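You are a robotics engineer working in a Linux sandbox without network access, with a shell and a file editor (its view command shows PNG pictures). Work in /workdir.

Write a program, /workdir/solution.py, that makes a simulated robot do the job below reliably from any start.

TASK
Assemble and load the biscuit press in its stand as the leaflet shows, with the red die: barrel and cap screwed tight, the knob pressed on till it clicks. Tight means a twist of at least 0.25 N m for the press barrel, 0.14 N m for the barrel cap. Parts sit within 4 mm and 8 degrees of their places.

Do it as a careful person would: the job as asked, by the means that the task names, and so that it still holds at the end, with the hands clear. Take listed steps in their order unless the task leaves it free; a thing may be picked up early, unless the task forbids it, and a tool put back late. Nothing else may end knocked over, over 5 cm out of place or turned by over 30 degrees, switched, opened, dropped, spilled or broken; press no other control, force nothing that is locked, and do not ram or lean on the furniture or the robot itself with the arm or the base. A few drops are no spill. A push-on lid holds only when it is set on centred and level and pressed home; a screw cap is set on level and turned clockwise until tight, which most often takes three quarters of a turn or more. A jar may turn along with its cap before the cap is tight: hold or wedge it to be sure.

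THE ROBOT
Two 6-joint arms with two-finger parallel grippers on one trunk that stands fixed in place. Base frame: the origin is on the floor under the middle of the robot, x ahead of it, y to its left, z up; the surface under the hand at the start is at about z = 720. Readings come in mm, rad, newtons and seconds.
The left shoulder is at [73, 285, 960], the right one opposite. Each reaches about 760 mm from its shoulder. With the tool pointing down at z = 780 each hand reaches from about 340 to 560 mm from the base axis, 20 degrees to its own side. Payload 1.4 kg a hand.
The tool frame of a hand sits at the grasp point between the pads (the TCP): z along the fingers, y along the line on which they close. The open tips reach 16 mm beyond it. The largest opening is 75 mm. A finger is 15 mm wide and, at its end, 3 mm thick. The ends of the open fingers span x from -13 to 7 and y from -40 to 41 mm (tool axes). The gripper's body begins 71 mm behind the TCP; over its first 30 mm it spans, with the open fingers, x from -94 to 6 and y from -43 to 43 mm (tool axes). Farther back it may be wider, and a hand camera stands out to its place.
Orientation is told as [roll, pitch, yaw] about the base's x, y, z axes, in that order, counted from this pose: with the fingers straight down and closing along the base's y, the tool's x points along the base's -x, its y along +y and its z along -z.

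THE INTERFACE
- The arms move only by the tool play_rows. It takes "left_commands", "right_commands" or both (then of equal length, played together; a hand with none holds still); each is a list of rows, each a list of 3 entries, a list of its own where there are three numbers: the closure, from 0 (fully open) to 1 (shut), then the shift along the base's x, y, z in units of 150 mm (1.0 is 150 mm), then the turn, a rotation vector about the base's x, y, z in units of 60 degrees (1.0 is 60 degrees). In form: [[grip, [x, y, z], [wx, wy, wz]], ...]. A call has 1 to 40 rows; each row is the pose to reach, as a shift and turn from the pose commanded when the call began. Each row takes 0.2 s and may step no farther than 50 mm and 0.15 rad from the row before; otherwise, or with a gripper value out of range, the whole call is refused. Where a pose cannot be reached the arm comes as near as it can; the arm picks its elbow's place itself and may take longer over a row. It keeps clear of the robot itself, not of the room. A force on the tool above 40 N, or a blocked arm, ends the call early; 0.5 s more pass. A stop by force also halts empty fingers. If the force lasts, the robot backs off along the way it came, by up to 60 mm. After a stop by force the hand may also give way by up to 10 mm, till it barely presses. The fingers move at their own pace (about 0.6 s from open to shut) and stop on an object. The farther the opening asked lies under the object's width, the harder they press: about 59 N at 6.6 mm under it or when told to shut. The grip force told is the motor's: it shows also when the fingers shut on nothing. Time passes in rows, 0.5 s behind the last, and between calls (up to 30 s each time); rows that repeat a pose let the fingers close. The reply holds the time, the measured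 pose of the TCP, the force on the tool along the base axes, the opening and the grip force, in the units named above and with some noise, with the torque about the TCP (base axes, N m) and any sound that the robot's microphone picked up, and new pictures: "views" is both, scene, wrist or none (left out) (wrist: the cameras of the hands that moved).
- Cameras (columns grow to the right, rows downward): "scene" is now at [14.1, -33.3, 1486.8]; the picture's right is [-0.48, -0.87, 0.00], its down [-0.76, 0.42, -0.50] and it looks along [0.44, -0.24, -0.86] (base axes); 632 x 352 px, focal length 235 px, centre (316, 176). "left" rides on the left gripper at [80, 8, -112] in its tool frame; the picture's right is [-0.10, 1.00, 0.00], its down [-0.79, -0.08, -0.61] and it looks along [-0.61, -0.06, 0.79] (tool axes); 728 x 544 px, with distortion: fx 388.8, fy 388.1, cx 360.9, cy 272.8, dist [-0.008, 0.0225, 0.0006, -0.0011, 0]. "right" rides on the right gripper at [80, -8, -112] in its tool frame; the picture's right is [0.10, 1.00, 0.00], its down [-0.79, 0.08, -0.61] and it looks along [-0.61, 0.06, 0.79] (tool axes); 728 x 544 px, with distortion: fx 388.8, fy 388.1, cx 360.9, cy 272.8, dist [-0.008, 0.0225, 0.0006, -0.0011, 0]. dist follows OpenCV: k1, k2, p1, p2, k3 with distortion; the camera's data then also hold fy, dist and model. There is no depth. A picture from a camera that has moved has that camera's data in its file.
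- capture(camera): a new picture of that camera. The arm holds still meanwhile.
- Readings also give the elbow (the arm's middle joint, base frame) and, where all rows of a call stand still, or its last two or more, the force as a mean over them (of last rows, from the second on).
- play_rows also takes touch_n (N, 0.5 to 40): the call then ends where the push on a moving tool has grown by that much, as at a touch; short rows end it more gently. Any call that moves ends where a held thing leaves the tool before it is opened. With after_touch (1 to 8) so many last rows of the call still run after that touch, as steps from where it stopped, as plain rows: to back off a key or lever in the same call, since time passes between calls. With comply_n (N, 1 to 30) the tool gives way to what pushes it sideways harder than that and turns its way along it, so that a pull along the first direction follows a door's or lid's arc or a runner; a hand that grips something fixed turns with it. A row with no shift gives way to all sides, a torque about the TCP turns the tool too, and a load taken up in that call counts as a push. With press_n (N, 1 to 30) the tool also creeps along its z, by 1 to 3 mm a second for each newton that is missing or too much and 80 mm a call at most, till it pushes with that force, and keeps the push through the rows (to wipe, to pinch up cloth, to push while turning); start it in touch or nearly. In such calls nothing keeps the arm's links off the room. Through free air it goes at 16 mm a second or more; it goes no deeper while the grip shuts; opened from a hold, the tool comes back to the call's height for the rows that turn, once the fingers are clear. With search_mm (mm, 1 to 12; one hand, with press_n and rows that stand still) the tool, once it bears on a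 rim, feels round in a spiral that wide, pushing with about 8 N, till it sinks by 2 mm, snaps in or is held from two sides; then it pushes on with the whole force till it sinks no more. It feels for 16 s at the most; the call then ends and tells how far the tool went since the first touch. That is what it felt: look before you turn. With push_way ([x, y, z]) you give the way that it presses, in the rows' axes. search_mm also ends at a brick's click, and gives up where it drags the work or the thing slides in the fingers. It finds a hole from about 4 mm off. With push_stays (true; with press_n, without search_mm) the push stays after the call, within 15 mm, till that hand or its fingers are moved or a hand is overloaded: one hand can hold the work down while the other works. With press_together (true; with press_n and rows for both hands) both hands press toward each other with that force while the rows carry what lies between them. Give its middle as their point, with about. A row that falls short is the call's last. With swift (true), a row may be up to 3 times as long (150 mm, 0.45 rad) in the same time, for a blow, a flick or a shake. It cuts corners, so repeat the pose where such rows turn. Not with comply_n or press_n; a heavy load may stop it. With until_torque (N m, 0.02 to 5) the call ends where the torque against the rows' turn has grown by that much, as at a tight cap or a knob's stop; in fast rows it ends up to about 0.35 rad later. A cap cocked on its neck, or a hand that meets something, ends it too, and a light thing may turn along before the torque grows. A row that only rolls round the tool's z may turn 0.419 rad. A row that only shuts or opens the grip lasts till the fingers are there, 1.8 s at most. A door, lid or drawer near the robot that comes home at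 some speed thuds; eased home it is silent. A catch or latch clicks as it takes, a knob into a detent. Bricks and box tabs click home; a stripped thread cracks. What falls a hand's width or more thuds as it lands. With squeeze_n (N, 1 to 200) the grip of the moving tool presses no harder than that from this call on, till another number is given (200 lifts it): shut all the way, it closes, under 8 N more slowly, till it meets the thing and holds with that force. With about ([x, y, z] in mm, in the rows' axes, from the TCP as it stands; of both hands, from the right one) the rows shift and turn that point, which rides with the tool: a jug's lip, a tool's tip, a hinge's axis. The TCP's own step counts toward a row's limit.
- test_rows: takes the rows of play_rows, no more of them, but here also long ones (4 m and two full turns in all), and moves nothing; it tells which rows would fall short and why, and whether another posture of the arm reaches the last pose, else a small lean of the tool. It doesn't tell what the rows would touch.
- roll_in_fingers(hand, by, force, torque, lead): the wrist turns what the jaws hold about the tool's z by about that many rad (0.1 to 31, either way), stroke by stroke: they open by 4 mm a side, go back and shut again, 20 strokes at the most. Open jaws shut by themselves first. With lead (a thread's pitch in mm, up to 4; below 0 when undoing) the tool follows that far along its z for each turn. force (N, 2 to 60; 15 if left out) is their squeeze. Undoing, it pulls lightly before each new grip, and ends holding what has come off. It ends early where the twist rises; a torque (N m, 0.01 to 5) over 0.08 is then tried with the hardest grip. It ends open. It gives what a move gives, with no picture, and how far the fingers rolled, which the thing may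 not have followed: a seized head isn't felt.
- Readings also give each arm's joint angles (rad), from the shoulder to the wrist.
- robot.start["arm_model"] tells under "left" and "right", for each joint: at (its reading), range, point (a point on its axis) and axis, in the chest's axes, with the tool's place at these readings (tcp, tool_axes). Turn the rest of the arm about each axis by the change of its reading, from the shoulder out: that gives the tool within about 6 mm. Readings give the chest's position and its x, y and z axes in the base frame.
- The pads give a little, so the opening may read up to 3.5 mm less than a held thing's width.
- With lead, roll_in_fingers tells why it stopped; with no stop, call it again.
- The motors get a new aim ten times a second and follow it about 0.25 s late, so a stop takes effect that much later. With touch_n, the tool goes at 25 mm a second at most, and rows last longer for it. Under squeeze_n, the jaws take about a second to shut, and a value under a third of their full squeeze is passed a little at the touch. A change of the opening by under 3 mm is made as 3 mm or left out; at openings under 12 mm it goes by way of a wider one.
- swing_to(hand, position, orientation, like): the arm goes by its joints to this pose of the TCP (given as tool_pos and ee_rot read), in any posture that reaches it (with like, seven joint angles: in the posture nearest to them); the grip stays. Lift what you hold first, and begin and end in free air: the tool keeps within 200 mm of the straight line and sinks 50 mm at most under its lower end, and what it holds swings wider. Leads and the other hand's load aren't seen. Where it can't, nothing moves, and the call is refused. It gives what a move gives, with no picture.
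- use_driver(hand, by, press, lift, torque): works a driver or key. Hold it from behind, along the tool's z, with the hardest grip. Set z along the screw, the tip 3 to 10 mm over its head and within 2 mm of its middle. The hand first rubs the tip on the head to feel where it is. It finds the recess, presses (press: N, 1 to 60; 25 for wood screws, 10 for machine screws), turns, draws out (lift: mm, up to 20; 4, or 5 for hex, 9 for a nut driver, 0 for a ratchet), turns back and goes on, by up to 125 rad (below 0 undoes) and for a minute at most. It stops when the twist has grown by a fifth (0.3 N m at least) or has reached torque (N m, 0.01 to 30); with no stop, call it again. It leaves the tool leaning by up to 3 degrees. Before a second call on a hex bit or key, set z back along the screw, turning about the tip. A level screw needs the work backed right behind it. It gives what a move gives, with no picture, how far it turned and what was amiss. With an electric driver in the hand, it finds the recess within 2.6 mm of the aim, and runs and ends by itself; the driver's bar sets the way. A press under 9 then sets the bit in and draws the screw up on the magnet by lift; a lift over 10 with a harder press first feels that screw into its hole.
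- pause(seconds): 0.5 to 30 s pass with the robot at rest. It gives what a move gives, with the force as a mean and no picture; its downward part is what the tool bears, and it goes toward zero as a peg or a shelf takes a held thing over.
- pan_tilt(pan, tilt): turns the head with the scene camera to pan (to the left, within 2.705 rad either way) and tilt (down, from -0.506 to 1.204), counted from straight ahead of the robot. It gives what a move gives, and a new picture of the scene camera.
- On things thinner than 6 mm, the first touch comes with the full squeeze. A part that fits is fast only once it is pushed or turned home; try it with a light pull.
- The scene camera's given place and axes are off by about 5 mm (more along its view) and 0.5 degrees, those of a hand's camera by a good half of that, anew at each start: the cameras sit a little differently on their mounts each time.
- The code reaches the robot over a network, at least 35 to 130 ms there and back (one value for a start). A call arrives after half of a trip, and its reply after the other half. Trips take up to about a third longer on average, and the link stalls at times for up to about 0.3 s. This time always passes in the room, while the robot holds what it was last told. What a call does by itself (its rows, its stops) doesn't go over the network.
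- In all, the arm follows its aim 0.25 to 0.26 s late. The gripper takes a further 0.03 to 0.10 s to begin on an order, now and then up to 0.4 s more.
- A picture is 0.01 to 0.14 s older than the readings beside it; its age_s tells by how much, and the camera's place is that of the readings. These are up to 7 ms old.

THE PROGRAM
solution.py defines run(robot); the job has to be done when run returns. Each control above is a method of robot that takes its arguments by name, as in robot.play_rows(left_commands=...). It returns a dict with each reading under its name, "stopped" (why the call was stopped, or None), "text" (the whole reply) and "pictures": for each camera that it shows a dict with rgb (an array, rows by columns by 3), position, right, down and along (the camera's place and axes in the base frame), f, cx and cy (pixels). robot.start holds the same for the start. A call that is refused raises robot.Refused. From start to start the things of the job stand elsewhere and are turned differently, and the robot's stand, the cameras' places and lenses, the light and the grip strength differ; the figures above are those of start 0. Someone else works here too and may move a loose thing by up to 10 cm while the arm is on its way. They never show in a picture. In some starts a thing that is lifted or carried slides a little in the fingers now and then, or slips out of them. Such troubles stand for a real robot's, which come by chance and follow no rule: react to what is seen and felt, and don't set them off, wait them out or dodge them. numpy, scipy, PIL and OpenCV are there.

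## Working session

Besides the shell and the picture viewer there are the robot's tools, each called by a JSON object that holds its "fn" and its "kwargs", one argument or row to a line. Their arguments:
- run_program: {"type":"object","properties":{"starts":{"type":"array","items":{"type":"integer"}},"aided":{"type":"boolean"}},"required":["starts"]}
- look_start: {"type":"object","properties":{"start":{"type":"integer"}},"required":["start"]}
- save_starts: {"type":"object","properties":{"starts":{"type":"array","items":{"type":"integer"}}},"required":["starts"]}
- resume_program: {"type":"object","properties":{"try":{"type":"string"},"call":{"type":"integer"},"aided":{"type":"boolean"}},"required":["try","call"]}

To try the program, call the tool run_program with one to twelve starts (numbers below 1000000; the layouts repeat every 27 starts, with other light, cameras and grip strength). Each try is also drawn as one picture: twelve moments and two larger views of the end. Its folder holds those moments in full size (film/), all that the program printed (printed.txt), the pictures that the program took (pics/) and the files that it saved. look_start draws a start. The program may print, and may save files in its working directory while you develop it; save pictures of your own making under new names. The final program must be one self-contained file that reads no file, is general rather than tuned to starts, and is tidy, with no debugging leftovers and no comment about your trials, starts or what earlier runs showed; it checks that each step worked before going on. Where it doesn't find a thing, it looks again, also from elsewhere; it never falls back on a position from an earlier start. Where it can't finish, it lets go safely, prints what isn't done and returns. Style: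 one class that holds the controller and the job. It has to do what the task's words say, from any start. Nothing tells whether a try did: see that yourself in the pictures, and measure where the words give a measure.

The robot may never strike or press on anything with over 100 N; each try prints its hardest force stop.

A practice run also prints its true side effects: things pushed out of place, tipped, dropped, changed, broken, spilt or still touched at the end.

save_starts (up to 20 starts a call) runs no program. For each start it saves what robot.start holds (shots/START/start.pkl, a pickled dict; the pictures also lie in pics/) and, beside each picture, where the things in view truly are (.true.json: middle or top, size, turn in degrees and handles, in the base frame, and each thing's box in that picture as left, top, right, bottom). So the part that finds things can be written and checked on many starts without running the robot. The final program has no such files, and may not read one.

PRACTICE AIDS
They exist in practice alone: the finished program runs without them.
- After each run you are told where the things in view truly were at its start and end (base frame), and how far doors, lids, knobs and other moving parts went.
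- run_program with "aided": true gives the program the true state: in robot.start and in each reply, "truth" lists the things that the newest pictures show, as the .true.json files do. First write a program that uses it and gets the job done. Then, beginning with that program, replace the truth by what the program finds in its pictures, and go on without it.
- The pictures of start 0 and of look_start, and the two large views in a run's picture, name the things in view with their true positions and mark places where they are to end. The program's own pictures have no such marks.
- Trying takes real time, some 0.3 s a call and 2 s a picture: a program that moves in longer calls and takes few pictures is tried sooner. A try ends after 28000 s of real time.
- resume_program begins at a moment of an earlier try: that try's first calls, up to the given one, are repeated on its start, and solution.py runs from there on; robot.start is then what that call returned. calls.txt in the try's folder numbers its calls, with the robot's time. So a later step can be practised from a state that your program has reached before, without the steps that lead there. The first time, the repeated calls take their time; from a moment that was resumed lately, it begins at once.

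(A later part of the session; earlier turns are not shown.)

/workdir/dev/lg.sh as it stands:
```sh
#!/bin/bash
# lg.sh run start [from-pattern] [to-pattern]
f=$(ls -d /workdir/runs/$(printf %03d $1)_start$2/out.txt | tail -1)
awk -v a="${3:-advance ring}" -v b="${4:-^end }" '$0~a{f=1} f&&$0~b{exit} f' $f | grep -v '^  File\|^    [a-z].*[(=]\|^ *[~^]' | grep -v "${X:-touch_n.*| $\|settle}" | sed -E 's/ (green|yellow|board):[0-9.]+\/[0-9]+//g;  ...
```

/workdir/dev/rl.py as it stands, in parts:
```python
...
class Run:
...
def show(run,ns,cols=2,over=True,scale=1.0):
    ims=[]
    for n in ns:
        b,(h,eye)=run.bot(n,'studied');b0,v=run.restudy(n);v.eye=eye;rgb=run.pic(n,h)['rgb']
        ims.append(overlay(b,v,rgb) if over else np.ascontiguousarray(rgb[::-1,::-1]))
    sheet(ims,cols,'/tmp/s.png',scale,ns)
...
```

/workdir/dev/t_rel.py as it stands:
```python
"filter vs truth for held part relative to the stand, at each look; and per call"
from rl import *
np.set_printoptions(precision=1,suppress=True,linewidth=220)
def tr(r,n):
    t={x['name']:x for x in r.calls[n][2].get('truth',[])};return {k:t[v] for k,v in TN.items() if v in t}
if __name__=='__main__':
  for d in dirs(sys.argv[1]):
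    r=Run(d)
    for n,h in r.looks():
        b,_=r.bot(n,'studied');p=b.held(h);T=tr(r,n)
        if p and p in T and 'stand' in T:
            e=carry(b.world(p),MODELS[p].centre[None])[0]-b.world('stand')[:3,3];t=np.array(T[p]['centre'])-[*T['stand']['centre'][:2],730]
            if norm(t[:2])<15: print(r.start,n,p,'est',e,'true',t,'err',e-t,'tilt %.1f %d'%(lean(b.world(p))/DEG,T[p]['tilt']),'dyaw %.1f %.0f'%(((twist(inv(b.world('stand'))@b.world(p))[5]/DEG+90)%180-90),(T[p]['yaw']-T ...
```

```bash
cd /workdir/dev; W=230 ./lg.sh 15 3 | head -120
```

```text
#24 t47 advance ring
#24 t47 plan ring -> R{hand=right cost=2.07 spot=None} 0.5s
#24 t47 pick ring R{hand=right cost=2.07 spot=None}
   #26 look right stand:0.74/4 die:0.95/0 knob:0.84/0 barrel:0.89/1 ring:0.74/0
   #28 look right stand:0.60/1 die:0.96/0 knob:0.87/0 barrel:0.95/0 ring:0.62/0
   #30 look right stand:0.49/1 die:0.94/0 knob:0.98/1 ring:0.56/0
   #32 right 1 {'squeeze_n': 60} F [-1.7, -1.2, -1.1] M [-0.01, 0.0, 0.02] w 57.0 49.8 | 
   #34 look right stand:0.61/3 die:0.96/0 knob:0.87/0 ring:0.62/1
#34 t87 advance ring
#34 t87 insert right ring
   #36 look right stand:0.63/3 die:0.86/3 knob:0.83/1 cap:0.51/0 barrel:0.47/8 ring:0.53/1
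   #39 look right stand:0.61/2 die:0.85/2 knob:0.85/0 cap:0.48/0 barrel:0.53/1 ring:0.45/0
#43 t106 enter right ring 0.00 28 -> True 9.0s
#47 t110 check_seat right ring 0.00
   #48 look right stand:0.64/2 die:0.93/1 knob:0.85/1 cap:0.65/0 !barrel:0.01/0 ring:0.69/1
#48 t111 advance ring
   in_place ring True xy [0.2 0.6] h 16.2 lean 0.7
#48 t111 advance die
#48 t111 plan die -> R{hand=right cost=2.74 spot=None} 0.3s
#48 t111 pick die R{hand=right cost=2.74 spot=None}
   #50 look right die:0.96/2
   #52 look right die:0.95/4
   #54 look right die:0.91/4
   #58 right 1 {'squeeze_n': 20} F [-1.5, -4.6, 0.8] M [-0.03, 0.03, 0.0] w 46.9 20.0 | 
   #60 look right die:0.92/1
#60 t133 advance die
#60 t133 insert right die
   #62 look right stand:0.64/6 die:0.79/0 knob:0.71/8 cap:0.54/7 !barrel:0.06/0 ring:0.47/1
   #65 look right stand:0.52/3 die:0.79/0 knob:0.86/0 cap:0.71/0 !barrel:0.08/0 !ring:0.32/1
#68 t150 enter right die 0.52 24.30 -> True 7.3s
#72 t155 check_seat right die 0.52
   #73 look right stand:0.70/1 die:0.62/1 knob:0.88/1 cap:0.79/1 !barrel:0.04/0 !ring:0.30/2
#73 t155 advance die
   in_place die True xy [ 0.4 -0.4] h 4.8 lean 0.9
#73 t155 advance barrel
#73 t155 plan barrel -> R{hand=right cost=3.81 spot=None} 0.2s
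#73 t155 pick barrel R{hand=right cost=3.81 spot=None}
   #75 look right stand:0.78/0 !yellow:0.09/1 !barrel:0.01/0
#75 t159 advance barrel
#75 t159 locate barrel
   #78 look right stand:0.62/3
   #80 look right stand:0.85/0 knob:0.66/0 ring:1.00/0
#80 t167 find barrel 2 views 0.55 -> True 2.8s
#80 t167 plan barrel -> R{hand=right cost=3.85 spot=None} 0.2s
#80 t167 pick barrel R{hand=right cost=3.85 spot=None}
   #82 look right stand:0.85/3 barrel:0.46/0
   #84 look right stand:0.81/2 barrel:0.48/1
   #86 look right stand:0.79/2 barrel:0.49/1
   #88 right 1 {'squeeze_n': 60} F [-0.5, -0.7, -0.2] M [0.03, -0.02, -0.02] w 53.3 49.7 | 
   #90 look right stand:0.96/3 barrel:0.52/0
#90 t186 advance barrel
#90 t186 insert right barrel
   #93 look right stand:0.65/6 !die:0.06/0 knob:0.80/2 dough:0.94/1 cap:0.74/1 barrel:0.55/0 ring:0.46/1 plunger:0.74/0
   #96 look right stand:0.65/1 !die:0.07/1 knob:0.82/1 dough:0.96/1 cap:0.71/0 barrel:0.58/0 ring:0.47/0 plunger:0.78/0
#101 t214 enter right barrel 0.79 24.30 -> True 14.1s
#105 t218 check_seat right barrel 0.79
   #106 look right stand:0.63/2 knob:0.86/0 dough:0.96/1 cap:0.85/1 !barrel:0.25/2 ring:0.52/0 plunger:0.93/1
   #108 look right stand:0.67/12 knob:0.83/1 barrel:0.72/4 ring:0.38/1
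#108 t225 advance barrel
   in_place barrel True xy [0.8 0.7] h 19.7 lean 2.1
#108 t225 screw barrel
   #110 look right stand:0.56/6 !barrel:0.31/29 ring:0.38/2 plunger:0.76/7
   #114 right 1 {'squeeze_n': 12} F [0.3, -0.6, -0.8] M [0.0, 0.0, 0.0] w 53.8 13.0 | 
   #115 right 40 {'until_torque': 0.2} F [4.2, 1.4, -0.7] M [0.0, 0.07, 0.12] w 53.6 12.2 | 
   #116 right 38 {'until_torque': 0.2} F [0.6, -0.2, 1.4] M [0.03, -0.07, 0.07] w 53.6 11.7 | 
   #121 look right stand:0.63/2 !barrel:0.19/14 ring:0.42/8 plunger:0.73/0
   #126 right 1 {'squeeze_n': 12} F [-1.0, 0.0, -0.7] M [0.02, -0.05, -0.04] w 53.9 14.1 | 
   #127 right 40 {'until_torque': 0.2} F [0.7, 0.5, 1.9] M [0.02, 0.09, 0.06] w 53.9 13.7 | 
   #128 right 38 {'until_torque': 0.2} F [0.6, 0.6, 2.4] M [0.04, -0.04, 0.05] w 53.9 13.8 | 
   #133 look right stand:0.60/2 !barrel:0.22/8 ring:0.42/5 plunger:0.72/0
   #136 right 1 {'squeeze_n': 12} F [0.1, -0.1, 0.4] M [-0.04, 0.0, 0.04] w 54.1 13.3 | 
   #137 right 40 {'until_torque': 0.2} F [0.0, -0.4, 1.1] M [0.13, 0.08, 0.05] w 54.1 13.5 | 
   #138 right 38 {'until_torque': 0.2} F [0.2, -0.4, 1.4] M [0.04, -0.07, 0.0] w 54.1 13.1 | 
   #143 look right stand:0.62/1 !barrel:0.22/8 ring:0.43/1 plunger:0.71/0
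   #148 right 1 {'squeeze_n': 12} F [-1.1, -0.6, 0.5] M [-0.02, -0.01, 0.0] w 53.4 11.0 | 
   #149 right 40 {'until_torque': 0.2} F [-1.5, -0.5, 0.9] M [0.06, 0.04, 0.05] w 53.3 10.6 | 
   #150 right 38 {'until_torque': 0.2} F [1.1, 0.3, 1.2] M [0.07, -0.05, 0.06] w 53.3 11.5 | 
   #155 look right stand:0.63/1 !barrel:0.27/7 ring:0.42/0 plunger:0.73/0
   #158 right 1 {'squeeze_n': 12} F [0.8, 1.1, 0.5] M [-0.01, 0.05, -0.01] w 54.1 12.3 | 
   #159 right 40 {'until_torque': 0.2} F [-3.7, -2.6, 0.0] M [0.03, 0.02, 0.02] w 54.1 12.8 | 
   #160 right 38 {'until_torque': 0.2} F [1.8, 1.6, -0.1] M [-0.01, 0.06, 0.0] w 54.2 13.3 | STOP row 5 (right hand): the torque grew by the amount asked
   #161 right 1 {'squeeze_n': 60} F [-0.2, 0.9, -0.2] M [0.0, 0.07, -0.01] w 53.8 48.3 | 
      #162 bear 12.0 0.50 F [1.5, 0.9, 9.4] M [0.02, 0.11, 0.24] off [-1.  -1.4 -3.8] [-0.3  0.2 -1.5] z 820.2 dyaw -1.46 
      #163 bear 12.0 0.50 F [0.1, -0.7, 11.3] M [0.1, 0.01, 0.31] off [-0.9 -1.4 -3.9] [-0.4  0.2 -0.6] z 820.1 dyaw -0.60 
      #164 bear 12.0 0.50 F [0.7, -1.2, 11.1] M [0.22, 0.03, 0.42] off [-0.9 -1.3 -3.9] [-0.4  0.2 -0.5] z 820.1 dyaw -0.51 
      #165 bear 12.0 0.50 F [0.5, -1.3, 11.3] M [0.17, 0.04, 0.35] off [-0.9 -1.3 -3.9] [-0.5  0.3 -0.3] z 820.1 dyaw -0.28 
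      #166 bear 12.0 0.50 F [0.4, 0.2, 10.3] M [0.16, 0.04, 0.4] off [-0.9 -1.3 -3.9] [-0.5  0.2 -0.3] z 820.1 dyaw -0.34 
      #167 bear 12.0 0.50 F [1.8, 0.4, 9.9] M [0.13, 0.04, 0.42] off [-0.8 -1.4 -3.9] [-0.5  0.3 -0.3] z 820.1 dyaw -0.29 
      #168 bear 12.0 0.50 F [0.1, -0.4, 11.6] M [0.13, 0.01, 0.39] off [-0.9 -1.4 -3.9] [-0.4  0.3 -0.2] z 820.1 dyaw -0.16 
      #169 bear 12.0 0.50 F [1.3, -1.0, 10.8] M [0.16, 0.02, 0.42] off [-0.9 -1.3 -3.9] [-0.4  0.3 -0.2] z 820.1 dyaw -0.23 
      #170 bear 12.0 0.50 F [-0.2, 0.2, 9.9] M [0.12, 0.02, 0.39] off [-0.9 -1.3 -3.9] [-0.4  0.3 -0.2] z 820.1 dyaw -0.17 
      #171 bear 12.0 0.50 F [0.8, 0.0, 11.0] M [0.15, 0.0, 0.42] off [-0.9 -1.3 -3.9] [-0.4  0.3 -0.3] z 820.1 dyaw -0.29 
      #172 bear 12.0 0.50 F [0.1, -1.0, 11.3] M [0.14, 0.0, 0.39] off [-0.9 -1.3 -3.9] [-0.4  0.2 -0.1] z 820.1 dyaw -0.11 
#172 t431 tighten right barrel [ 415.4 -114.7  759.4]<0 [-1.7 -1.7 64.6]<172 -> True 39.6s
   #176 look right stand:0.83/3 knob:0.89/0 cap:0.82/2 barrel:0.43/12 ring:0.46/4
#176 t435 advance dough
#176 t435 plan dough -> R{hand=right cost=1.31 spot=None} 0.2s
#176 t435 pick dough R{hand=right cost=1.31 spot=None}
   #179 look right dough:0.86/1 cap:0.75/3
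   #181 look right dough:0.78/1 cap:0.77/1
   #183 look right dough:0.77/2 cap:0.77/0
   #187 right 1 {'squeeze_n': 4} F [1.4, -0.5, 2.8] M [-0.06, 0.04, 0.01] w 34.9 7.8 | 
   #189 look right dough:0.41/13 cap:0.76/0
#189 t459 advance dough
#189 t459 insert right dough
   #191 look right stand:0.63/2 knob:0.87/0 dough:0.36/0 cap:0.78/1 !barrel:0.23/2 ring:0.48/2
   #194 look right stand:0.66/2 knob:0.90/0 dough:0.43/6 cap:0.76/0 !barrel:0.20/1 ring:0.51/2
#199 t485 enter right dough 2.09 100 -> True 13.1s
#203 t493 check_seat right dough 2.09
   #204 look right stand:0.71/2 knob:0.86/0 !dough:0.25/2 cap:0.80/0 !barrel:0.19/3 ring:0.51/4
   #206 look right stand:0.67/8 knob:0.81/3 cap:0.59/1 barrel:0.62/1 ring:0.39/2
   #208 look right stand:0.83/2 knob:0.50/0 !dough:0.23/1 cap:0.89/0 !barrel:0.31/1 ring:0.39/2 plunger:0.76/3
#208 t503 advance dough
#208 t503 locate dough
   #210 look right stand:0.67/1 knob:0.83/0 cap:0.76/0 !barrel:0.29/5 ring:0.37/1
   #212 look right stand:0.83/1 !knob:0.24/0 cap:0.95/0 barrel:0.36/1 !ring:0.35/3 plunger:0.76/1
#212 t512 find dough 2 views 0.55 -> False 1.0s
   #215 look left stand:0.78/1 knob:0.92/0 !cap:0.17/0 barrel:0.47/3 ring:0.48/1 plunger:0.78/0
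   #217 look left stand:0.84/0 knob:0.89/0 barrel:0.50/0 ring:0.59/0 plunger:0.80/0
   #219 look left stand:0.89/4 knob:1.00/0 cap:0.45/1 barrel:0.53/0 ring:0.50/1
```

```bash
cd /workdir/dev && export OMP_NUM_THREADS=1 OPENBLAS_NUM_THREADS=1; python - <<'E'
from t_rel import *
r=Run(15,3)
for n in list(range(101,118))+list(range(157,177)):
    T=tr(r,n);print(n,r.calls[n][0],{k:(T[k]['centre'],T[k]['yaw'],T[k]['tilt']) for k in ('barrel','stand') if k in T})
print(r.calls[160][2]['text'][:900])
show(r,[106,121,204,206],2)
E
```

```text
101 play_rows {'barrel': ([420.0, -108.0, 816.0], -151.0, 0), 'stand': ([419.0, -108.0, 744.0], -92.0, 0)}
102 play_rows {'barrel': ([420.0, -108.0, 816.0], -151.0, 0), 'stand': ([419.0, -108.0, 744.0], -92.0, 0)}
103 play_rows {'barrel': ([420.0, -108.0, 816.0], -151.0, 0), 'stand': ([419.0, -108.0, 744.0], -92.0, 0)}
104 play_rows {'barrel': ([419.0, -108.0, 816.0], -151.0, 0), 'stand': ([419.0, -108.0, 744.0], -92.0, 0)}
105 play_rows {'barrel': ([419.0, -108.0, 816.0], -151.0, 0), 'stand': ([419.0, -108.0, 744.0], -92.0, 0)}
106 play_rows {'barrel': ([419.0, -108.0, 816.0], -151.0, 0), 'stand': ([419.0, -108.0, 744.0], -92.0, 0)}
107 play_rows {'barrel': ([419.0, -108.0, 816.0], -151.0, 0), 'stand': ([419.0, -108.0, 744.0], -92.0, 0)}
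108 play_rows {'barrel': ([419.0, -108.0, 816.0], -151.0, 0), 'stand': ([419.0, -108.0, 744.0], -92.0, 0)}
109 play_rows {'barrel': ([419.0, -108.0, 816.0], -151.0, 0), 'stand': ([419.0, -108.0, 744.0], -92.0, 0)}
110 play_rows {'barrel': ([419.0, -108.0, 816.0], -151.0, 0), 'stand': ([419.0, -108.0, 744.0], -92.0, 0)}
111 play_rows {'barrel': ([419.0, -108.0, 816.0], -151.0, 0), 'stand': ([419.0, -108.0, 744.0], -92.0, 0)}
112 play_rows {'barrel': ([419.0, -108.0, 816.0], -151.0, 0), 'stand': ([419.0, -108.0, 744.0], -92.0, 0)}
113 play_rows {'barrel': ([419.0, -108.0, 816.0], -151.0, 0), 'stand': ([419.0, -108.0, 744.0], -92.0, 0)}
114 play_rows {'barrel': ([420.0, -108.0, 816.0], -151.0, 0), 'stand': ([419.0, -108.0, 744.0], -92.0, 0)}
115 play_rows {'barrel': ([420.0, -108.0, 815.0], 110.0, 0), 'stand': ([419.0, -108.0, 744.0], -92.0, 0)}
116 play_rows {'barrel': ([420.0, -108.0, 815.0], 15.0, 0), 'stand': ([419.0, -108.0, 744.0], -92.0, 0)}
117 play_rows {'barrel': ([420.0, -108.0, 815.0], 15.0, 0), 'stand': ([419.0, -108.0, 744.0], -92.0, 0)}
157 play_rows {'barrel': ([420.0, -108.0, 810.0], 152.0, 0), 'stand': ([419.0, -108.0, 744.0], -92.0, 0)}
158 play_rows {'barrel': ([420.0, -108.0, 810.0], 152.0, 0), 'stand': ([419.0, -108.0, 744.0], -92.0, 0)}
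159 play_rows {'barrel': ([419.0, -108.0, 809.0], 53.0, 0), 'stand': ([419.0, -108.0, 744.0], -92.0, 0)}
160 play_rows {'barrel': ([419.0, -108.0, 809.0], 46.0, 0), 'stand': ([419.0, -108.0, 744.0], -92.0, 0)}
161 play_rows {'barrel': ([419.0, -108.0, 809.0], 46.0, 0), 'stand': ([419.0, -108.0, 744.0], -92.0, 0)}
162 play_rows {'barrel': ([419.0, -108.0, 809.0], 45.0, 0), 'stand': ([419.0, -108.0, 744.0], -92.0, 0)}
163 play_rows {'barrel': ([419.0, -108.0, 809.0], 44.0, 0), 'stand': ([419.0, -108.0, 744.0], -92.0, 0)}
164 play_rows {'barrel': ([419.0, -108.0, 809.0], 44.0, 0), 'stand': ([419.0, -108.0, 744.0], -92.0, 0)}
165 play_rows {'barrel': ([419.0, -108.0, 809.0], 44.0, 0), 'stand': ([419.0, -108.0, 744.0], -92.0, 0)}
166 play_rows {'barrel': ([419.0, -108.0, 809.0], 43.0, 0), 'stand': ([419.0, -108.0, 744.0], -92.0, 0)}
167 play_rows {'barrel': ([419.0, -108.0, 809.0], 43.0, 0), 'stand': ([419.0, -108.0, 744.0], -92.0, 0)}
168 play_rows {'barrel': ([419.0, -108.0, 809.0], 43.0, 0), 'stand': ([419.0, -108.0, 744.0], -92.0, 0)}
169 play_rows {'barrel': ([419.0, -108.0, 809.0], 43.0, 0), 'stand': ([419.0, -108.0, 744.0], -92.0, 0)}
170 play_rows {'barrel': ([419.0, -108.0, 809.0], 43.0, 0), 'stand': ([419.0, -108.0, 744.0], -92.0, 0)}
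171 play_rows {'barrel': ([419.0, -108.0, 809.0], 42.0, 0), 'stand': ([419.0, -108.0, 744.0], -92.0, 0)}
172 play_rows {'barrel': ([419.0, -108.0, 809.0], 42.0, 0), 'stand': ([419.0, -108.0, 744.0], -92.0, 0)}
173 play_rows {'barrel': ([419.0, -108.0, 809.0], 42.0, 0), 'stand': ([419.0, -108.0, 744.0], -92.0, 0)}
174 play_rows {'barrel': ([419.0, -108.0, 809.0], 42.0, 0), 'stand': ([419.0, -108.0, 744.0], -92.0, 0)}
175 play_rows {'barrel': ([419.0, -108.0, 809.0], 42.0, 0), 'stand': ([419.0, -108.0, 744.0], -92.0, 0)}
176 play_rows {'barrel': ([419.0, -108.0, 809.0], 42.0, 0), 'stand': ([419.0, -108.0, 744.0], -92.0, 0)}
t: 412.3
left_tool_pos: [271.1, 367.1, 1004.1]
left_ee_rot: [-0.002, 0.028, 0.335]
left_wrist_force: [-0.6, 0.2, 0.1]
left_moment: [0.05, -0.01, -0.05]
left_gripper_width: 75.0
left_finger_force: 0.0
left_joint angles: [-0.314, 0.002, 0.0, 1.733, 1.435, 1.567, 0.021]
left_elbow: [79.9, 306.0, 1224.0]
right_tool_pos: [416.5, -103.6, 823.5]
right_ee_rot: [0.008, -0.161, 0.445]
right_wrist_force: [1.8, 1.6, -0.1]
right_moment: [-0.01, 0.06, 0.0]
right_gripper_width: 54.2
right_finger_force: 13.3
right_joint angles: [0.497, 0.656, 0.0, 1.571, 0.754, 1.571, 0.052]
right_elbow: [219.0, -214.0, 1169.2]
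right joints allow a turn about the tool's z of: [2.094, -2.094]
chest position: [-0.1, 0.0, 960.0]
chest axes: [[1.0, 0.0, 0.0], [0.0, 1.0, 0.0], [0.0, 0.0, 1.0]]
head pan, tilt: [0.002, 1.049]
stopped in row 5 (right hand): the torque grew by the amount asked; the commanded pose is now the meas
```

View /tmp/s.png

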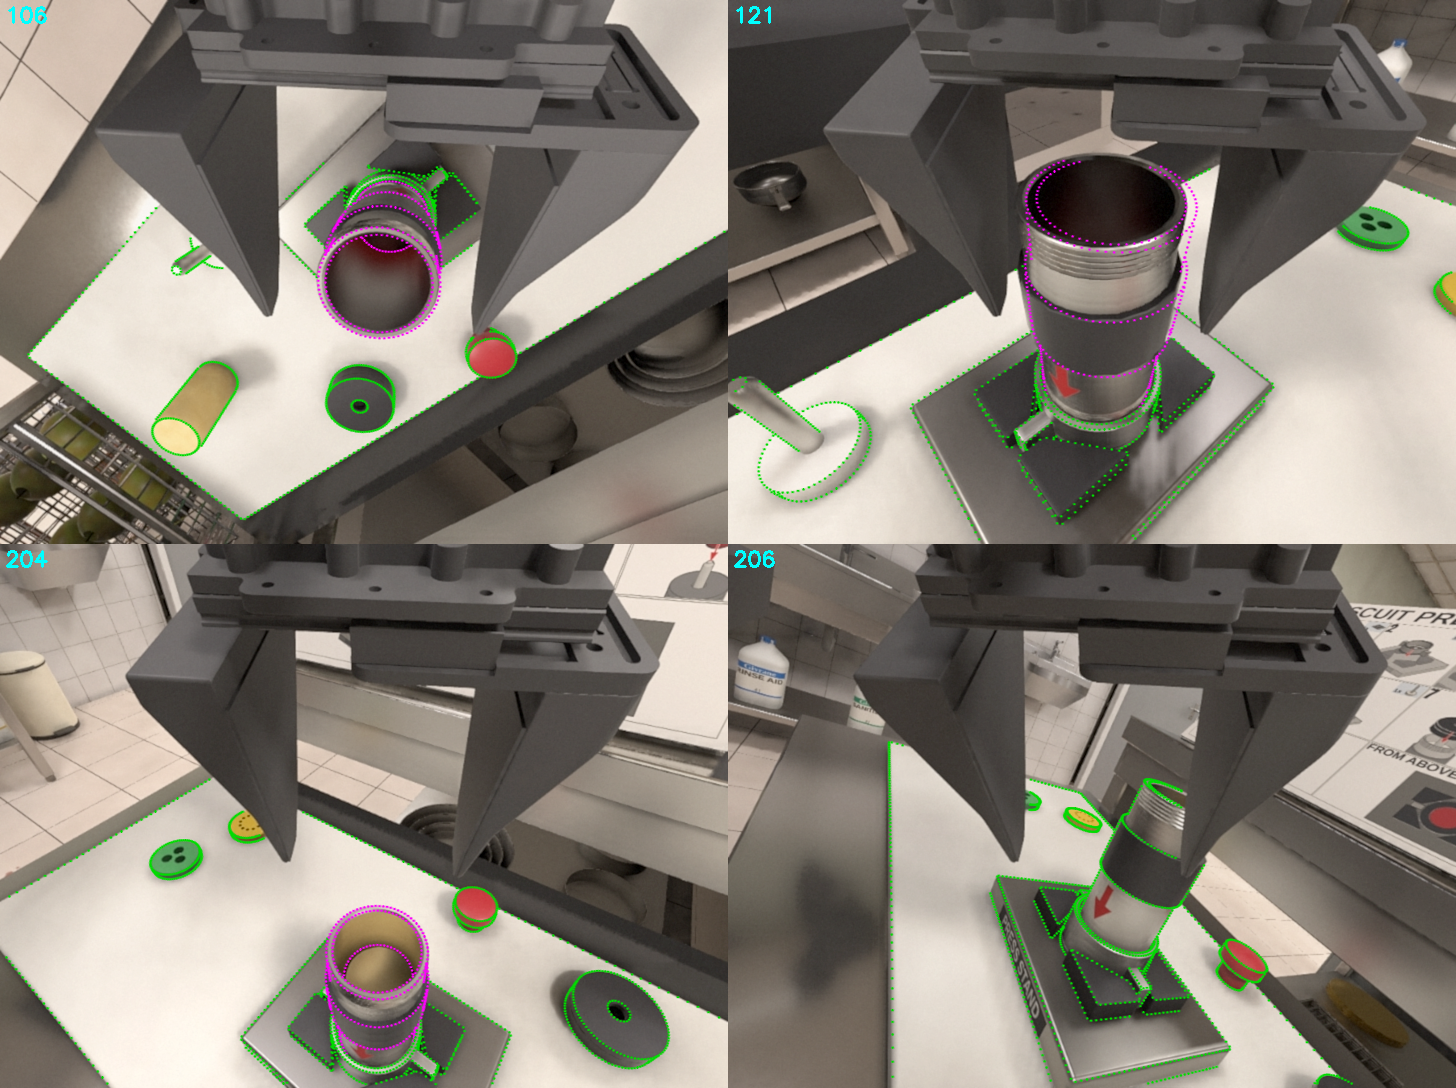

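```bash
cd /workdir/dev && export OMP_NUM_THREADS=1 OPENBLAS_NUM_THREADS=1; python - <<'E'
from t_rel import *
r=Run(15,3)
show(r,[86,96,189,194],2)
E
W=200 X='touch_n.*| $\|bear' ./lg.sh 15 8 'advance barrel' | head -90
```

```text
#348 t644 advance barrel
#348 t644 locate barrel
   #351 look left stand:0.72/0 die:0.59/3 knob:0.83/1 dough:0.96/0 cap:0.86/2 !ring:0.28/3 plunger:0.45/1
   #353 look left stand:0.46/1 die:0.61/1 knob:0.81/2 dough:0.92/4 cap:0.87/1 !ring:0.34/0 plunger:0.51/0
#353 t653 find barrel 2 views 0.55 -> False 3.1s
   #355 look left stand:0.76/1 die:0.56/0 knob:0.90/0 dough:0.97/0 cap:0.80/0 ring:0.40/0
   #357 look left stand:0.75/4 die:0.67/0 knob:0.91/0 dough:0.95/1 cap:0.75/1 !ring:0.22/0 plunger:0.49/0
   #359 look left stand:0.84/2 dough:0.94/0
   #362 look right stand:0.75/3 die:0.64/0 knob:0.84/3 dough:0.92/1 cap:0.55/2 !ring:0.31/4 plunger:0.60/1
   #364 look right stand:0.86/3 die:0.69/1 knob:0.88/1 cap:0.90/5 !ring:0.31/2 plunger:0.68/4
   #366 look right stand:0.77/1 knob:0.87/2 dough:0.95/2 cap:0.85/5 plunger:0.67/1
#366 t675 find barrel 8 views 0.40 -> True 8.5s
#366 t675 plan barrel -> R{hand=left cost=7.58 spot=[328.6 120.  756.8]<90} 4.0s
#366 t675 pick barrel R{hand=left cost=7.58 spot=[328.6 120.  756.8]<90}
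   #369 look left dough:0.70/3 barrel:0.46/0
   #371 look left dough:0.76/5 barrel:0.46/2
   #373 look left dough:0.62/2 barrel:0.45/3
   #375 left 1 {'squeeze_n': 60} F [-1.4, 0.6, 1.1] M [-0.02, -0.03, 0.01] w 52.8 49.9 | 
   #377 look left dough:0.73/3 barrel:0.46/0
#377 t706 set_down left barrel ([328.6 120.  756.8]<90)
   #379 look left stand:0.60/5 dough:0.63/8 barrel:0.47/0
   #387 look left stand:0.73/2 dough:0.71/8 barrel:0.35/9
#387 t728 advance barrel
#387 t728 plan barrel -> R{hand=left cost=3.35 spot=None} 0.2s
#387 t728 pick barrel R{hand=left cost=3.35 spot=None}
   #389 look left stand:0.61/1 dough:0.92/0 !barrel:0.08/3 ring:0.37/0
#390 t735 advance barrel
#390 t735 plan barrel -> R{hand=left cost=3.17 spot=None} 0.2s
#390 t735 pick barrel R{hand=left cost=3.17 spot=None}
   #392 look left stand:0.53/0 die:0.60/1 dough:0.87/0 barrel:0.38/2 !ring:0.26/1
   #394 look left stand:0.55/1 die:0.73/2 dough:0.74/1 barrel:0.47/0 !ring:0.23/2
   #396 look left stand:0.42/0 die:0.69/1 barrel:0.49/0 !ring:0.26/5
   #400 left 1 {'squeeze_n': 60} F [0.6, -0.8, 0.3] M [-0.03, 0.03, -0.02] w 53.8 49.8 | 
   #402 look left stand:0.54/2 die:0.65/0 dough:0.88/1 barrel:0.49/0 !ring:0.28/1
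#402 t754 advance barrel
#402 t754 insert left barrel
   #405 look left stand:0.57/1 die:0.84/1 dough:0.83/1 cap:0.82/1 barrel:0.50/1 !ring:0.33/1 plunger:0.47/0
   #408 look left stand:0.63/2 dough:0.76/1 cap:0.87/0 barrel:0.50/4 !ring:0.26/1 plunger:0.52/0
#413 t781 enter left barrel 2.09 24.30 -> True 12.2s
#417 t786 check_seat left barrel 2.09
   #418 look left dough:0.90/1 cap:0.82/0 !barrel:0.09/11 plunger:0.47/0
   #420 look left stand:0.70/1 !knob:0.01/0 dough:0.93/0 cap:0.81/1 !barrel:0.06/5 ring:0.40/1 plunger:0.44/0
   #422 look left stand:0.58/4 dough:0.90/1 cap:0.83/1 !barrel:0.03/2 !ring:0.28/1 plunger:0.53/0
#422 t796 advance barrel
   in_place barrel False xy [-1.4 -4.3] h 45.2 lean 3.5
#422 t796 plan barrel -> R{hand=left cost=1.31 spot=None} 0.2s
#422 t796 pick barrel R{hand=left cost=1.31 spot=None}
   #424 look left stand:0.55/5 !knob:0.06/0 dough:0.79/5 cap:0.89/1 !barrel:0.03/2 !ring:0.31/1
#424 t800 advance barrel
#424 t800 locate barrel
   #426 look left stand:0.64/1 die:0.61/0 !knob:0.03/0 dough:0.83/0 cap:0.79/1 ring:0.35/0 !plunger:0.30/0
   #428 look left stand:0.57/2 die:0.60/0 !knob:0.04/0 dough:0.96/1 cap:0.84/1 !ring:0.35/0 plunger:0.50/0
#428 t810 find barrel 2 views 0.55 -> False 3.4s
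   #430 look left stand:0.72/0 die:0.61/0 !knob:0.02/0 dough:0.95/0 cap:0.81/1 ring:0.38/0
   #432 look left stand:0.69/0 die:0.66/0 !knob:0.01/0 dough:0.88/0 cap:0.75/0 !ring:0.25/0 !plunger:0.30/0
   #434 look left stand:0.84/0 dough:0.95/0
   #437 look right stand:0.76/2 die:0.65/0 !knob:0.02/0 dough:0.94/1 cap:0.83/3 !ring:0.31/4 plunger:0.59/0
   #439 look right stand:0.87/2 die:0.72/0 !knob:0.01/0 cap:0.92/2 !ring:0.29/1 plunger:0.68/0
   #441 look right stand:0.78/2 !knob:0.04/0 dough:0.95/3 cap:0.86/2 plunger:0.67/0
#441 t834 find barrel 8 views 0.40 -> True 8.3s
#441 t834 withdraw
```

View /tmp/s.png

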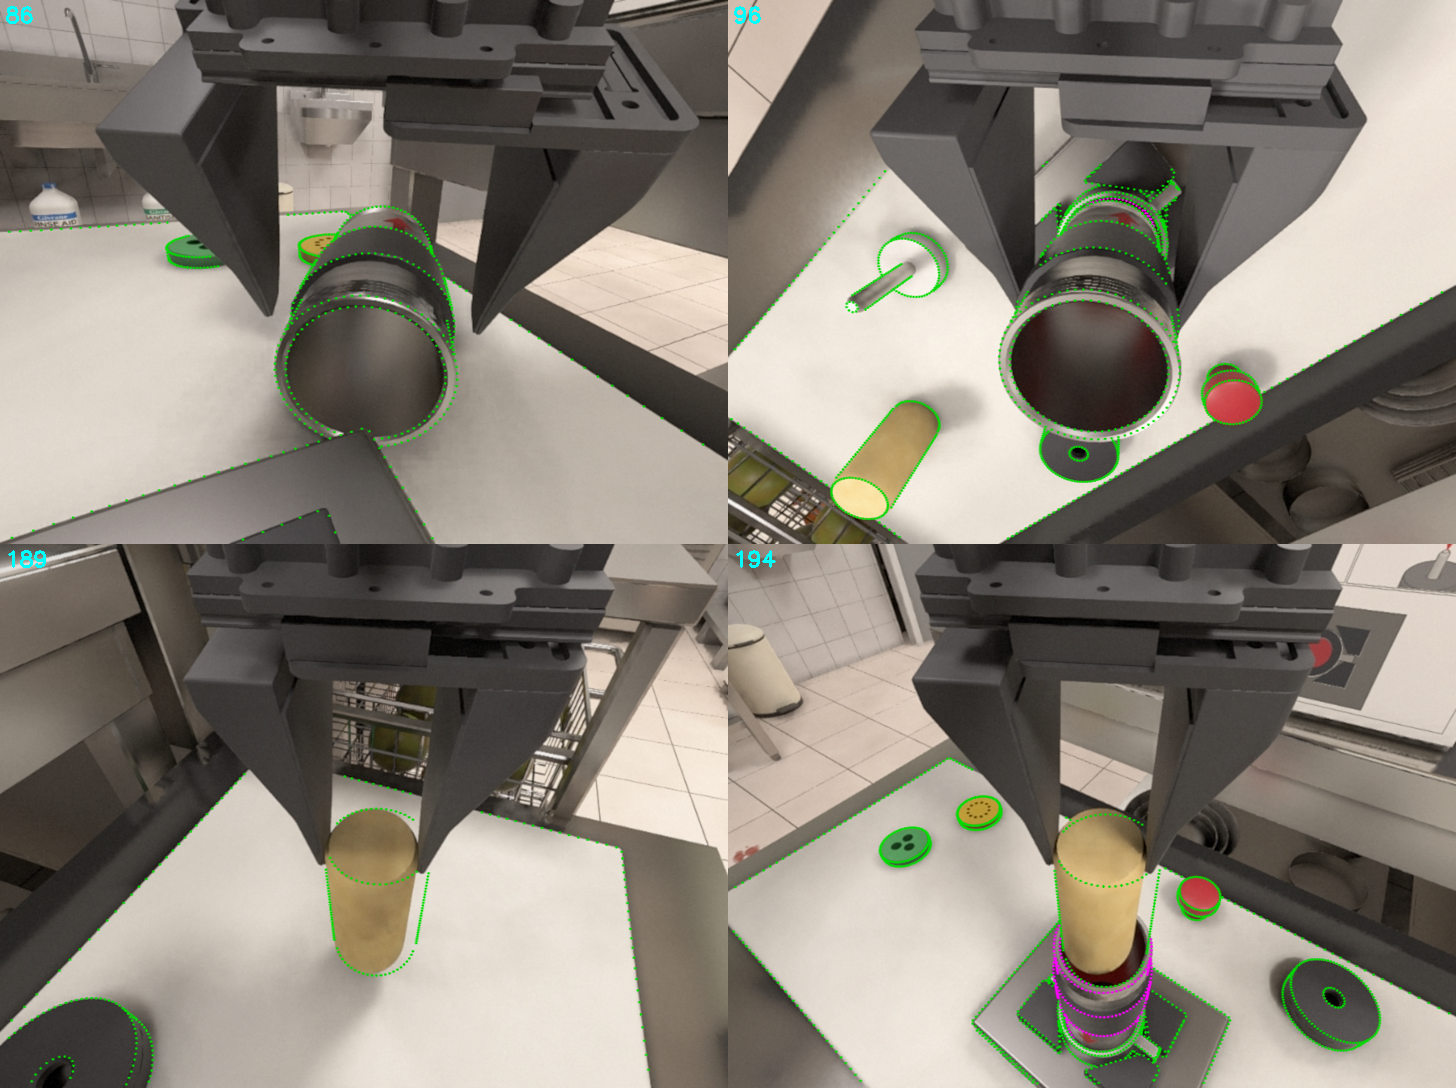

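```bash
cd /workdir/dev && export OMP_NUM_THREADS=1 OPENBLAS_NUM_THREADS=1; W=170 X='touch_n.*| $\|bear\|look' ./lg.sh 15 8 'advance die' | head -70; grep -h "squeeze_n': 4}" ../runs/01*/out.txt | cut -c1-140; python - <<'E'
from t_rel import *
r=Run(15,3)
for n in (176,186,187,189,194,204,208): print(n,tr(r,n).get('dough'))
for n in range(186,204): print(r.calls[n][2]['right_gripper_width'],r.calls[n][2]['right_finger_force'],end='; ')
E
```

```text
#323 t595 advance die
#323 t595 plan die -> R{hand=left cost=2.13 spot=None} 0.2s
#323 t595 pick die R{hand=left cost=2.13 spot=None}
   #333 left 1 {'squeeze_n': 20} F [0.4, -1.3, 0.6] M [0.0, -0.03, 0.0] w 46.9 19.4 | 
#335 t618 advance die
#335 t618 insert left die
#343 t638 enter left die 1.31 24.30 -> True 7.0s
#347 t643 check_seat left die 1.31
#348 t644 advance die
   in_place die True xy [0.1 0.4] h 3.0 lean 0.3
#348 t644 advance barrel
#348 t644 locate barrel
#353 t653 find barrel 2 views 0.55 -> False 3.1s
#366 t675 find barrel 8 views 0.40 -> True 8.5s
#366 t675 plan barrel -> R{hand=left cost=7.58 spot=[328.6 120.  756.8]<90} 4.0s
#366 t675 pick barrel R{hand=left cost=7.58 spot=[328.6 120.  756.8]<90}
   #375 left 1 {'squeeze_n': 60} F [-1.4, 0.6, 1.1] M [-0.02, -0.03, 0.01] w 52.8 49.9 | 
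#377 t706 set_down left barrel ([328.6 120.  756.8]<90)
#387 t728 advance barrel
#387 t728 plan barrel -> R{hand=left cost=3.35 spot=None} 0.2s
#387 t728 pick barrel R{hand=left cost=3.35 spot=None}
#390 t735 advance barrel
#390 t735 plan barrel -> R{hand=left cost=3.17 spot=None} 0.2s
#390 t735 pick barrel R{hand=left cost=3.17 spot=None}
   #400 left 1 {'squeeze_n': 60} F [0.6, -0.8, 0.3] M [-0.03, 0.03, -0.02] w 53.8 49.8 | 
#402 t754 advance barrel
#402 t754 insert left barrel
#413 t781 enter left barrel 2.09 24.30 -> True 12.2s
#417 t786 check_seat left barrel 2.09
#422 t796 advance barrel
   in_place barrel False xy [-1.4 -4.3] h 45.2 lean 3.5
#422 t796 plan barrel -> R{hand=left cost=1.31 spot=None} 0.2s
#422 t796 pick barrel R{hand=left cost=1.31 spot=None}
#424 t800 advance barrel
#424 t800 locate barrel
#428 t810 find barrel 2 views 0.55 -> False 3.4s
#441 t834 find barrel 8 views 0.40 -> True 8.3s
#441 t834 withdraw
   #214 left 1 {'squeeze_n': 4} F [-2.0, 1.2, 0.4] M [-0.04, -0.02, 0.0] w 35.0 4.4 | 
   #204 right 1 {'squeeze_n': 4} F [-1.7, -0.9, 0.4] M [0.0, -0.02, -0.03] w 34.2 4.0 | 
   #204 right 1 {'squeeze_n': 4} F [2.4, -0.2, -0.1] M [0.03, 0.06, 0.01] w 34.8 3.9 | 
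   #223 right 1 {'squeeze_n': 4} F [4.0, 0.4, 0.4] M [0.0, 0.11, 0.05] w 34.8 12.8 | 
   #187 right 1 {'squeeze_n': 4} F [1.4, -0.5, 2.8] M [-0.06, 0.04, 0.01] w 34.9 7.8 | 
   #224 right 1 {'squeeze_n': 4} F [4.8, 0.1, 0.3] M [-0.01, 0.1, 0.0] w 34.2 8.6 | 
   #276 right 1 {'squeeze_n': 4} F [1.6, 1.3, 0.3] M [-0.04, 0.06, 0.03] w 34.2 3.4 | 
   #303 right 1 {'squeeze_n': 4} F [-0.1, 0.1, 2.1] M [0.03, -0.04, -0.04] w 35.3 10.0 | 
176 {'name': 'dough log', 'centre': [429.0, -335.0, 765.0], 'size': [40.0, 40.0, 70.0], 'yaw': -103.0, 'tilt': 0, 'foot_top_z': [730.0, 800.0]}
186 {'name': 'dough log', 'centre': [429.0, -335.0, 765.0], 'size': [40.0, 40.0, 70.0], 'yaw': -103.0, 'tilt': 0, 'foot_top_z': [730.0, 800.0]}
187 {'name': 'dough log', 'centre': [430.0, -335.0, 765.0], 'size': [40.0, 40.0, 70.0], 'yaw': -104.0, 'tilt': 0, 'foot_top_z': [730.0, 800.0]}
189 {'name': 'dough log', 'centre': [428.0, -335.0, 788.0], 'size': [40.0, 40.0, 70.0], 'yaw': -104.0, 'tilt': 1, 'foot_top_z': [753.0, 824.0]}
194 {'name': 'dough log', 'centre': [417.0, -107.0, 902.0], 'size': [40.0, 40.0, 70.0], 'yaw': 1.0, 'tilt': 1, 'foot_top_z': [866.0, 938.0]}
204 {'name': 'dough log', 'centre': [419.0, -110.0, 794.0], 'size': [40.0, 40.0, 70.0], 'yaw': 10.0, 'tilt': 0, 'foot_top_z': [759.0, 829.0]}
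208 {'name': 'dough log', 'centre': [419.0, -110.0, 794.0], 'size': [40.0, 40.0, 70.0], 'yaw': 10.0, 'tilt': 0, 'foot_top_z': [759.0, 829.0]}
60.6 0.0; 34.9 7.8; 33.9 3.3; 33.9 3.9; 33.9 3.9; 33.9 3.2; 33.9 4.2; 33.9 3.6; 33.9 3.5; 33.9 3.3; 33.9 3.9; 33.9 3.1; 33.9 3.7; 33.9 3.5; 33.9 4.1; 33.9 4.1; 61.0 0.1; 61.0 0.1; 
```

```bash
cd /workdir/dev && export OMP_NUM_THREADS=1 OPENBLAS_NUM_THREADS=1; W=190 X='touch_n.*| $\|bear' ./lg.sh 15 8 'survey' | head -75; python - <<'E'
from t_rel import *
r=Run(15,8)
show(r,[396,408,418,420],2)
for n in (387,396,408,413,414,415,416,417,418): print(n,tr(r,n).get('barrel'))
E
```

```text
#0 t0 survey
#3 t6 find stand 1 views -> True 2.7s
   #5 look left left:0.83/1 stand:0.81/2
   #7 look left left:0.89/1 stand:0.57/4
   #9 look left stand:0.71/2
   #11 look left stand:0.80/5
   #13 look left stand:0.92/7
   #16 look right right:0.90/2 stand:0.61/2
   #18 look right right:0.84/0 stand:0.75/4
   #20 look right stand:0.80/5
   #22 look right stand:0.91/1
   #24 look right stand:0.85/3
#24 t46 find green die 10 views -> True 0.5s
#24 t46 find yellow die 10 views -> True 0.5s
#24 t46 find die 10 views -> True 0.5s
#24 t46 find knob 10 views -> True 0.6s
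#24 t46 find dough 10 views -> True 1.1s
#24 t46 find cap 10 views -> True 1.4s
#24 t46 find barrel 10 views -> False 21.9s
#24 t46 find ring 10 views -> True 36.1s
#24 t46 find plunger 10 views -> True 10.2s
#24 t46 advance ring
#24 t46 plan ring -> R{hand=left cost=2.07 spot=None} 0.2s
#24 t46 pick ring R{hand=left cost=2.07 spot=None}
   #27 look left stand:0.75/2 die:0.81/0 cap:0.90/0 ring:0.66/1 plunger:0.59/0
   #29 look left stand:0.68/1 die:0.82/2 cap:0.90/0 ring:0.59/1 plunger:0.62/1
   #31 look left stand:0.65/2 die:0.83/1 knob:0.80/0 cap:1.00/0 ring:0.57/1 plunger:0.78/0
   #33 left 1 {'squeeze_n': 60} F [-0.3, -0.1, 0.7] M [0.0, -0.01, 0.04] w 56.8 49.7 | 
   #35 look left stand:0.71/1 die:0.83/0 knob:0.83/0 cap:0.92/0 ring:0.62/0 plunger:0.61/0
#35 t93 advance ring
#35 t93 insert left ring
   #37 look left stand:0.69/7 knob:0.90/2 cap:0.78/4 ring:0.41/0 plunger:0.63/0
   #40 look left stand:0.65/6 knob:0.96/0 cap:0.79/1 !ring:0.33/0 plunger:0.52/0
#40 t104 set_down left ring ([ 367.6 -114.9  730. ]<0,[ 367.6 -114.9  730. ]<0,[ 367.6 -114.9  730. ]<0,[393.3 155.6 730. ]<0)
   #42 look left stand:0.47/8 die:0.86/22 knob:0.78/20 dough:0.77/0 cap:0.50/1 ring:0.62/0 plunger:0.64/1
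   #48 look left stand:0.45/1 die:0.90/8 knob:0.79/17 dough:0.80/8 ring:0.67/0 plunger:0.78/0
#48 t120 advance ring
#48 t120 plan ring -> R{hand=left cost=2.07 spot=None} 0.2s
#48 t120 pick ring R{hand=left cost=2.07 spot=None}
   #50 look left stand:0.73/1 die:0.94/2 dough:0.84/1 ring:0.68/2
   #52 look left stand:0.61/1 die:0.97/1 ring:0.51/1
   #54 look left stand:0.50/2 die:0.94/1 ring:0.53/1
   #56 left 1 {'squeeze_n': 60} F [0.0, -0.7, -0.1] M [-0.02, -0.04, 0.01] w 56.8 50.1 | 
   #58 look left stand:0.65/2 die:0.97/0 ring:0.60/1
#58 t141 advance ring
#58 t141 insert left ring
   #60 look left stand:0.70/2 knob:0.87/0 cap:0.79/1 ring:0.44/1 plunger:0.51/0
   #63 look left stand:0.67/2 knob:0.91/0 cap:0.81/0 !ring:0.22/5 plunger:0.59/0
#63 t153 set_down left ring ([ 367.8 -115.7  730. ]<0,[ 367.8 -115.7  730. ]<0,[ 367.8 -115.7  730. ]<0,[394.1 154.7 730. ]<0)
   #65 look left stand:0.72/1 die:0.96/0 dough:0.71/0 ring:0.65/0
   #71 look left stand:0.64/1 die:0.85/0 dough:0.81/1 ring:0.68/0
#71 t167 advance ring
#71 t167 plan ring -> R{hand=left cost=2.07 spot=None} 0.2s
#71 t167 pick ring R{hand=left cost=2.07 spot=None}
   #73 look left stand:0.66/2 die:0.87/0 dough:0.82/1 ring:0.67/0
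   #75 look left stand:0.70/1 die:0.96/0 dough:0.73/0 ring:0.62/0
   #77 look left stand:0.63/0 die:0.95/1 dough:0.83/1 ring:0.56/2
   #79 left 1 {'squeeze_n': 60} F [-1.5, 0.9, -0.6] M [-0.06, 0.01, 0.01] w 56.8 50.1 | 
   #81 look left stand:0.78/0 die:0.98/0 dough:0.67/0 ring:0.64/0
#81 t181 advance ring
#81 t181 insert left ring
   #83 look left stand:0.71/1 knob:0.89/0 cap:0.80/1 ring:0.41/0 plunger:0.69/0
   #85 look left stand:0.69/2 knob:0.86/0 cap:0.80/0 !ring:0.32/0 plunger:0.54/0
#85 t190 set_down left ring ([ 367.8 -115.7  730. ]<0,[ 367.8 -115.7  730. ]<0,[ 367.8 -115.7  730. ]<0,[394.  154.7 730. ]<0)
   #87 look left stand:0.74/1 die:0.97/0 dough:0.74/0 ring:0.63/0
   #93 look left stand:0.70/2 die:0.91/0 dough:0.83/1 ring:0.67/0
#93 t204 advance ring
#93 t204 plan ring -> R{hand=left cost=2.08 spot=None} 0.2s
#93 t204 pick ring R{hand=left cost=2.08 spot=None}
   #95 look left stand:0.66/1 die:0.87/0 dough:0.87/0 ring:0.69/0
   #97 look left stand:0.72/3 die:0.97/0 dough:0.72/0 ring:0.62/0
   #99 look left stand:0.65/2 die:0.95/0 dough:0.71/0 ring:0.52/1
   #101 left 1 {'squeeze_n': 60} F [-0.2, 0.3, 0.4] M [-0.04, -0.01, -0.01] w 56.8 49.2 | 
   #103 look left stand:0.76/0 die:0.95/0 dough:0.76/1 ring:0.62/1
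#103 t218 advance ring
387 {'name': 'press barrel', 'centre': [371.0, 144.0, 757.0], 'size': [54.0, 54.0, 100.0], 'yaw': 135.0, 'tilt': 90, 'foot_top_z': [723.0, 792.0]}
396 {'name': 'press barrel', 'centre': [371.0, 144.0, 757.0], 'size': [54.0, 54.0, 100.0], 'yaw': 135.0, 'tilt': 90, 'foot_top_z': [723.0, 792.0]}
408 {'name': 'press barrel', 'centre': [367.0, 13.0, 843.0], 'size': [54.0, 54.0, 100.0], 'yaw': 67.0, 'tilt': 178, 'foot_top_z': [792.0, 894.0]}
413 {'name': 'press barrel', 'centre': [367.0, 11.0, 836.0], 'size': [54.0, 54.0, 100.0], 'yaw': 67.0, 'tilt': 178, 'foot_top_z': [785.0, 888.0]}
414 {'name': 'press barrel', 'centre': [367.0, 11.0, 835.0], 'size': [54.0, 54.0, 100.0], 'yaw': 67.0, 'tilt': 178, 'foot_top_z': [783.0, 886.0]}
415 {'name': 'press barrel', 'centre': [364.0, 14.0, 828.0], 'size': [54.0, 54.0, 100.0], 'yaw': 67.0, 'tilt': 180, 'foot_top_z': [778.0, 878.0]}
416 {'name': 'press barrel', 'centre': [517.0, -122.0, 759.0], 'size': [54.0, 54.0, 100.0], 'yaw': 50.0, 'tilt': 93, 'foot_top_z': [718.0, 799.0]}
417 {'name': 'press barrel', 'centre': [694.0, -14.0, 746.0], 'size': [54.0, 54.0, 100.0], 'yaw': 176.0, 'tilt': 90, 'foot_top_z': [718.0, 775.0]}
418 {'name': 'press barrel', 'centre': [694.0, -14.0, 746.0], 'size': [54.0, 54.0, 100.0], 'yaw': 176.0, 'tilt': 90, 'foot_top_z': [718.0, 775.0]}
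```

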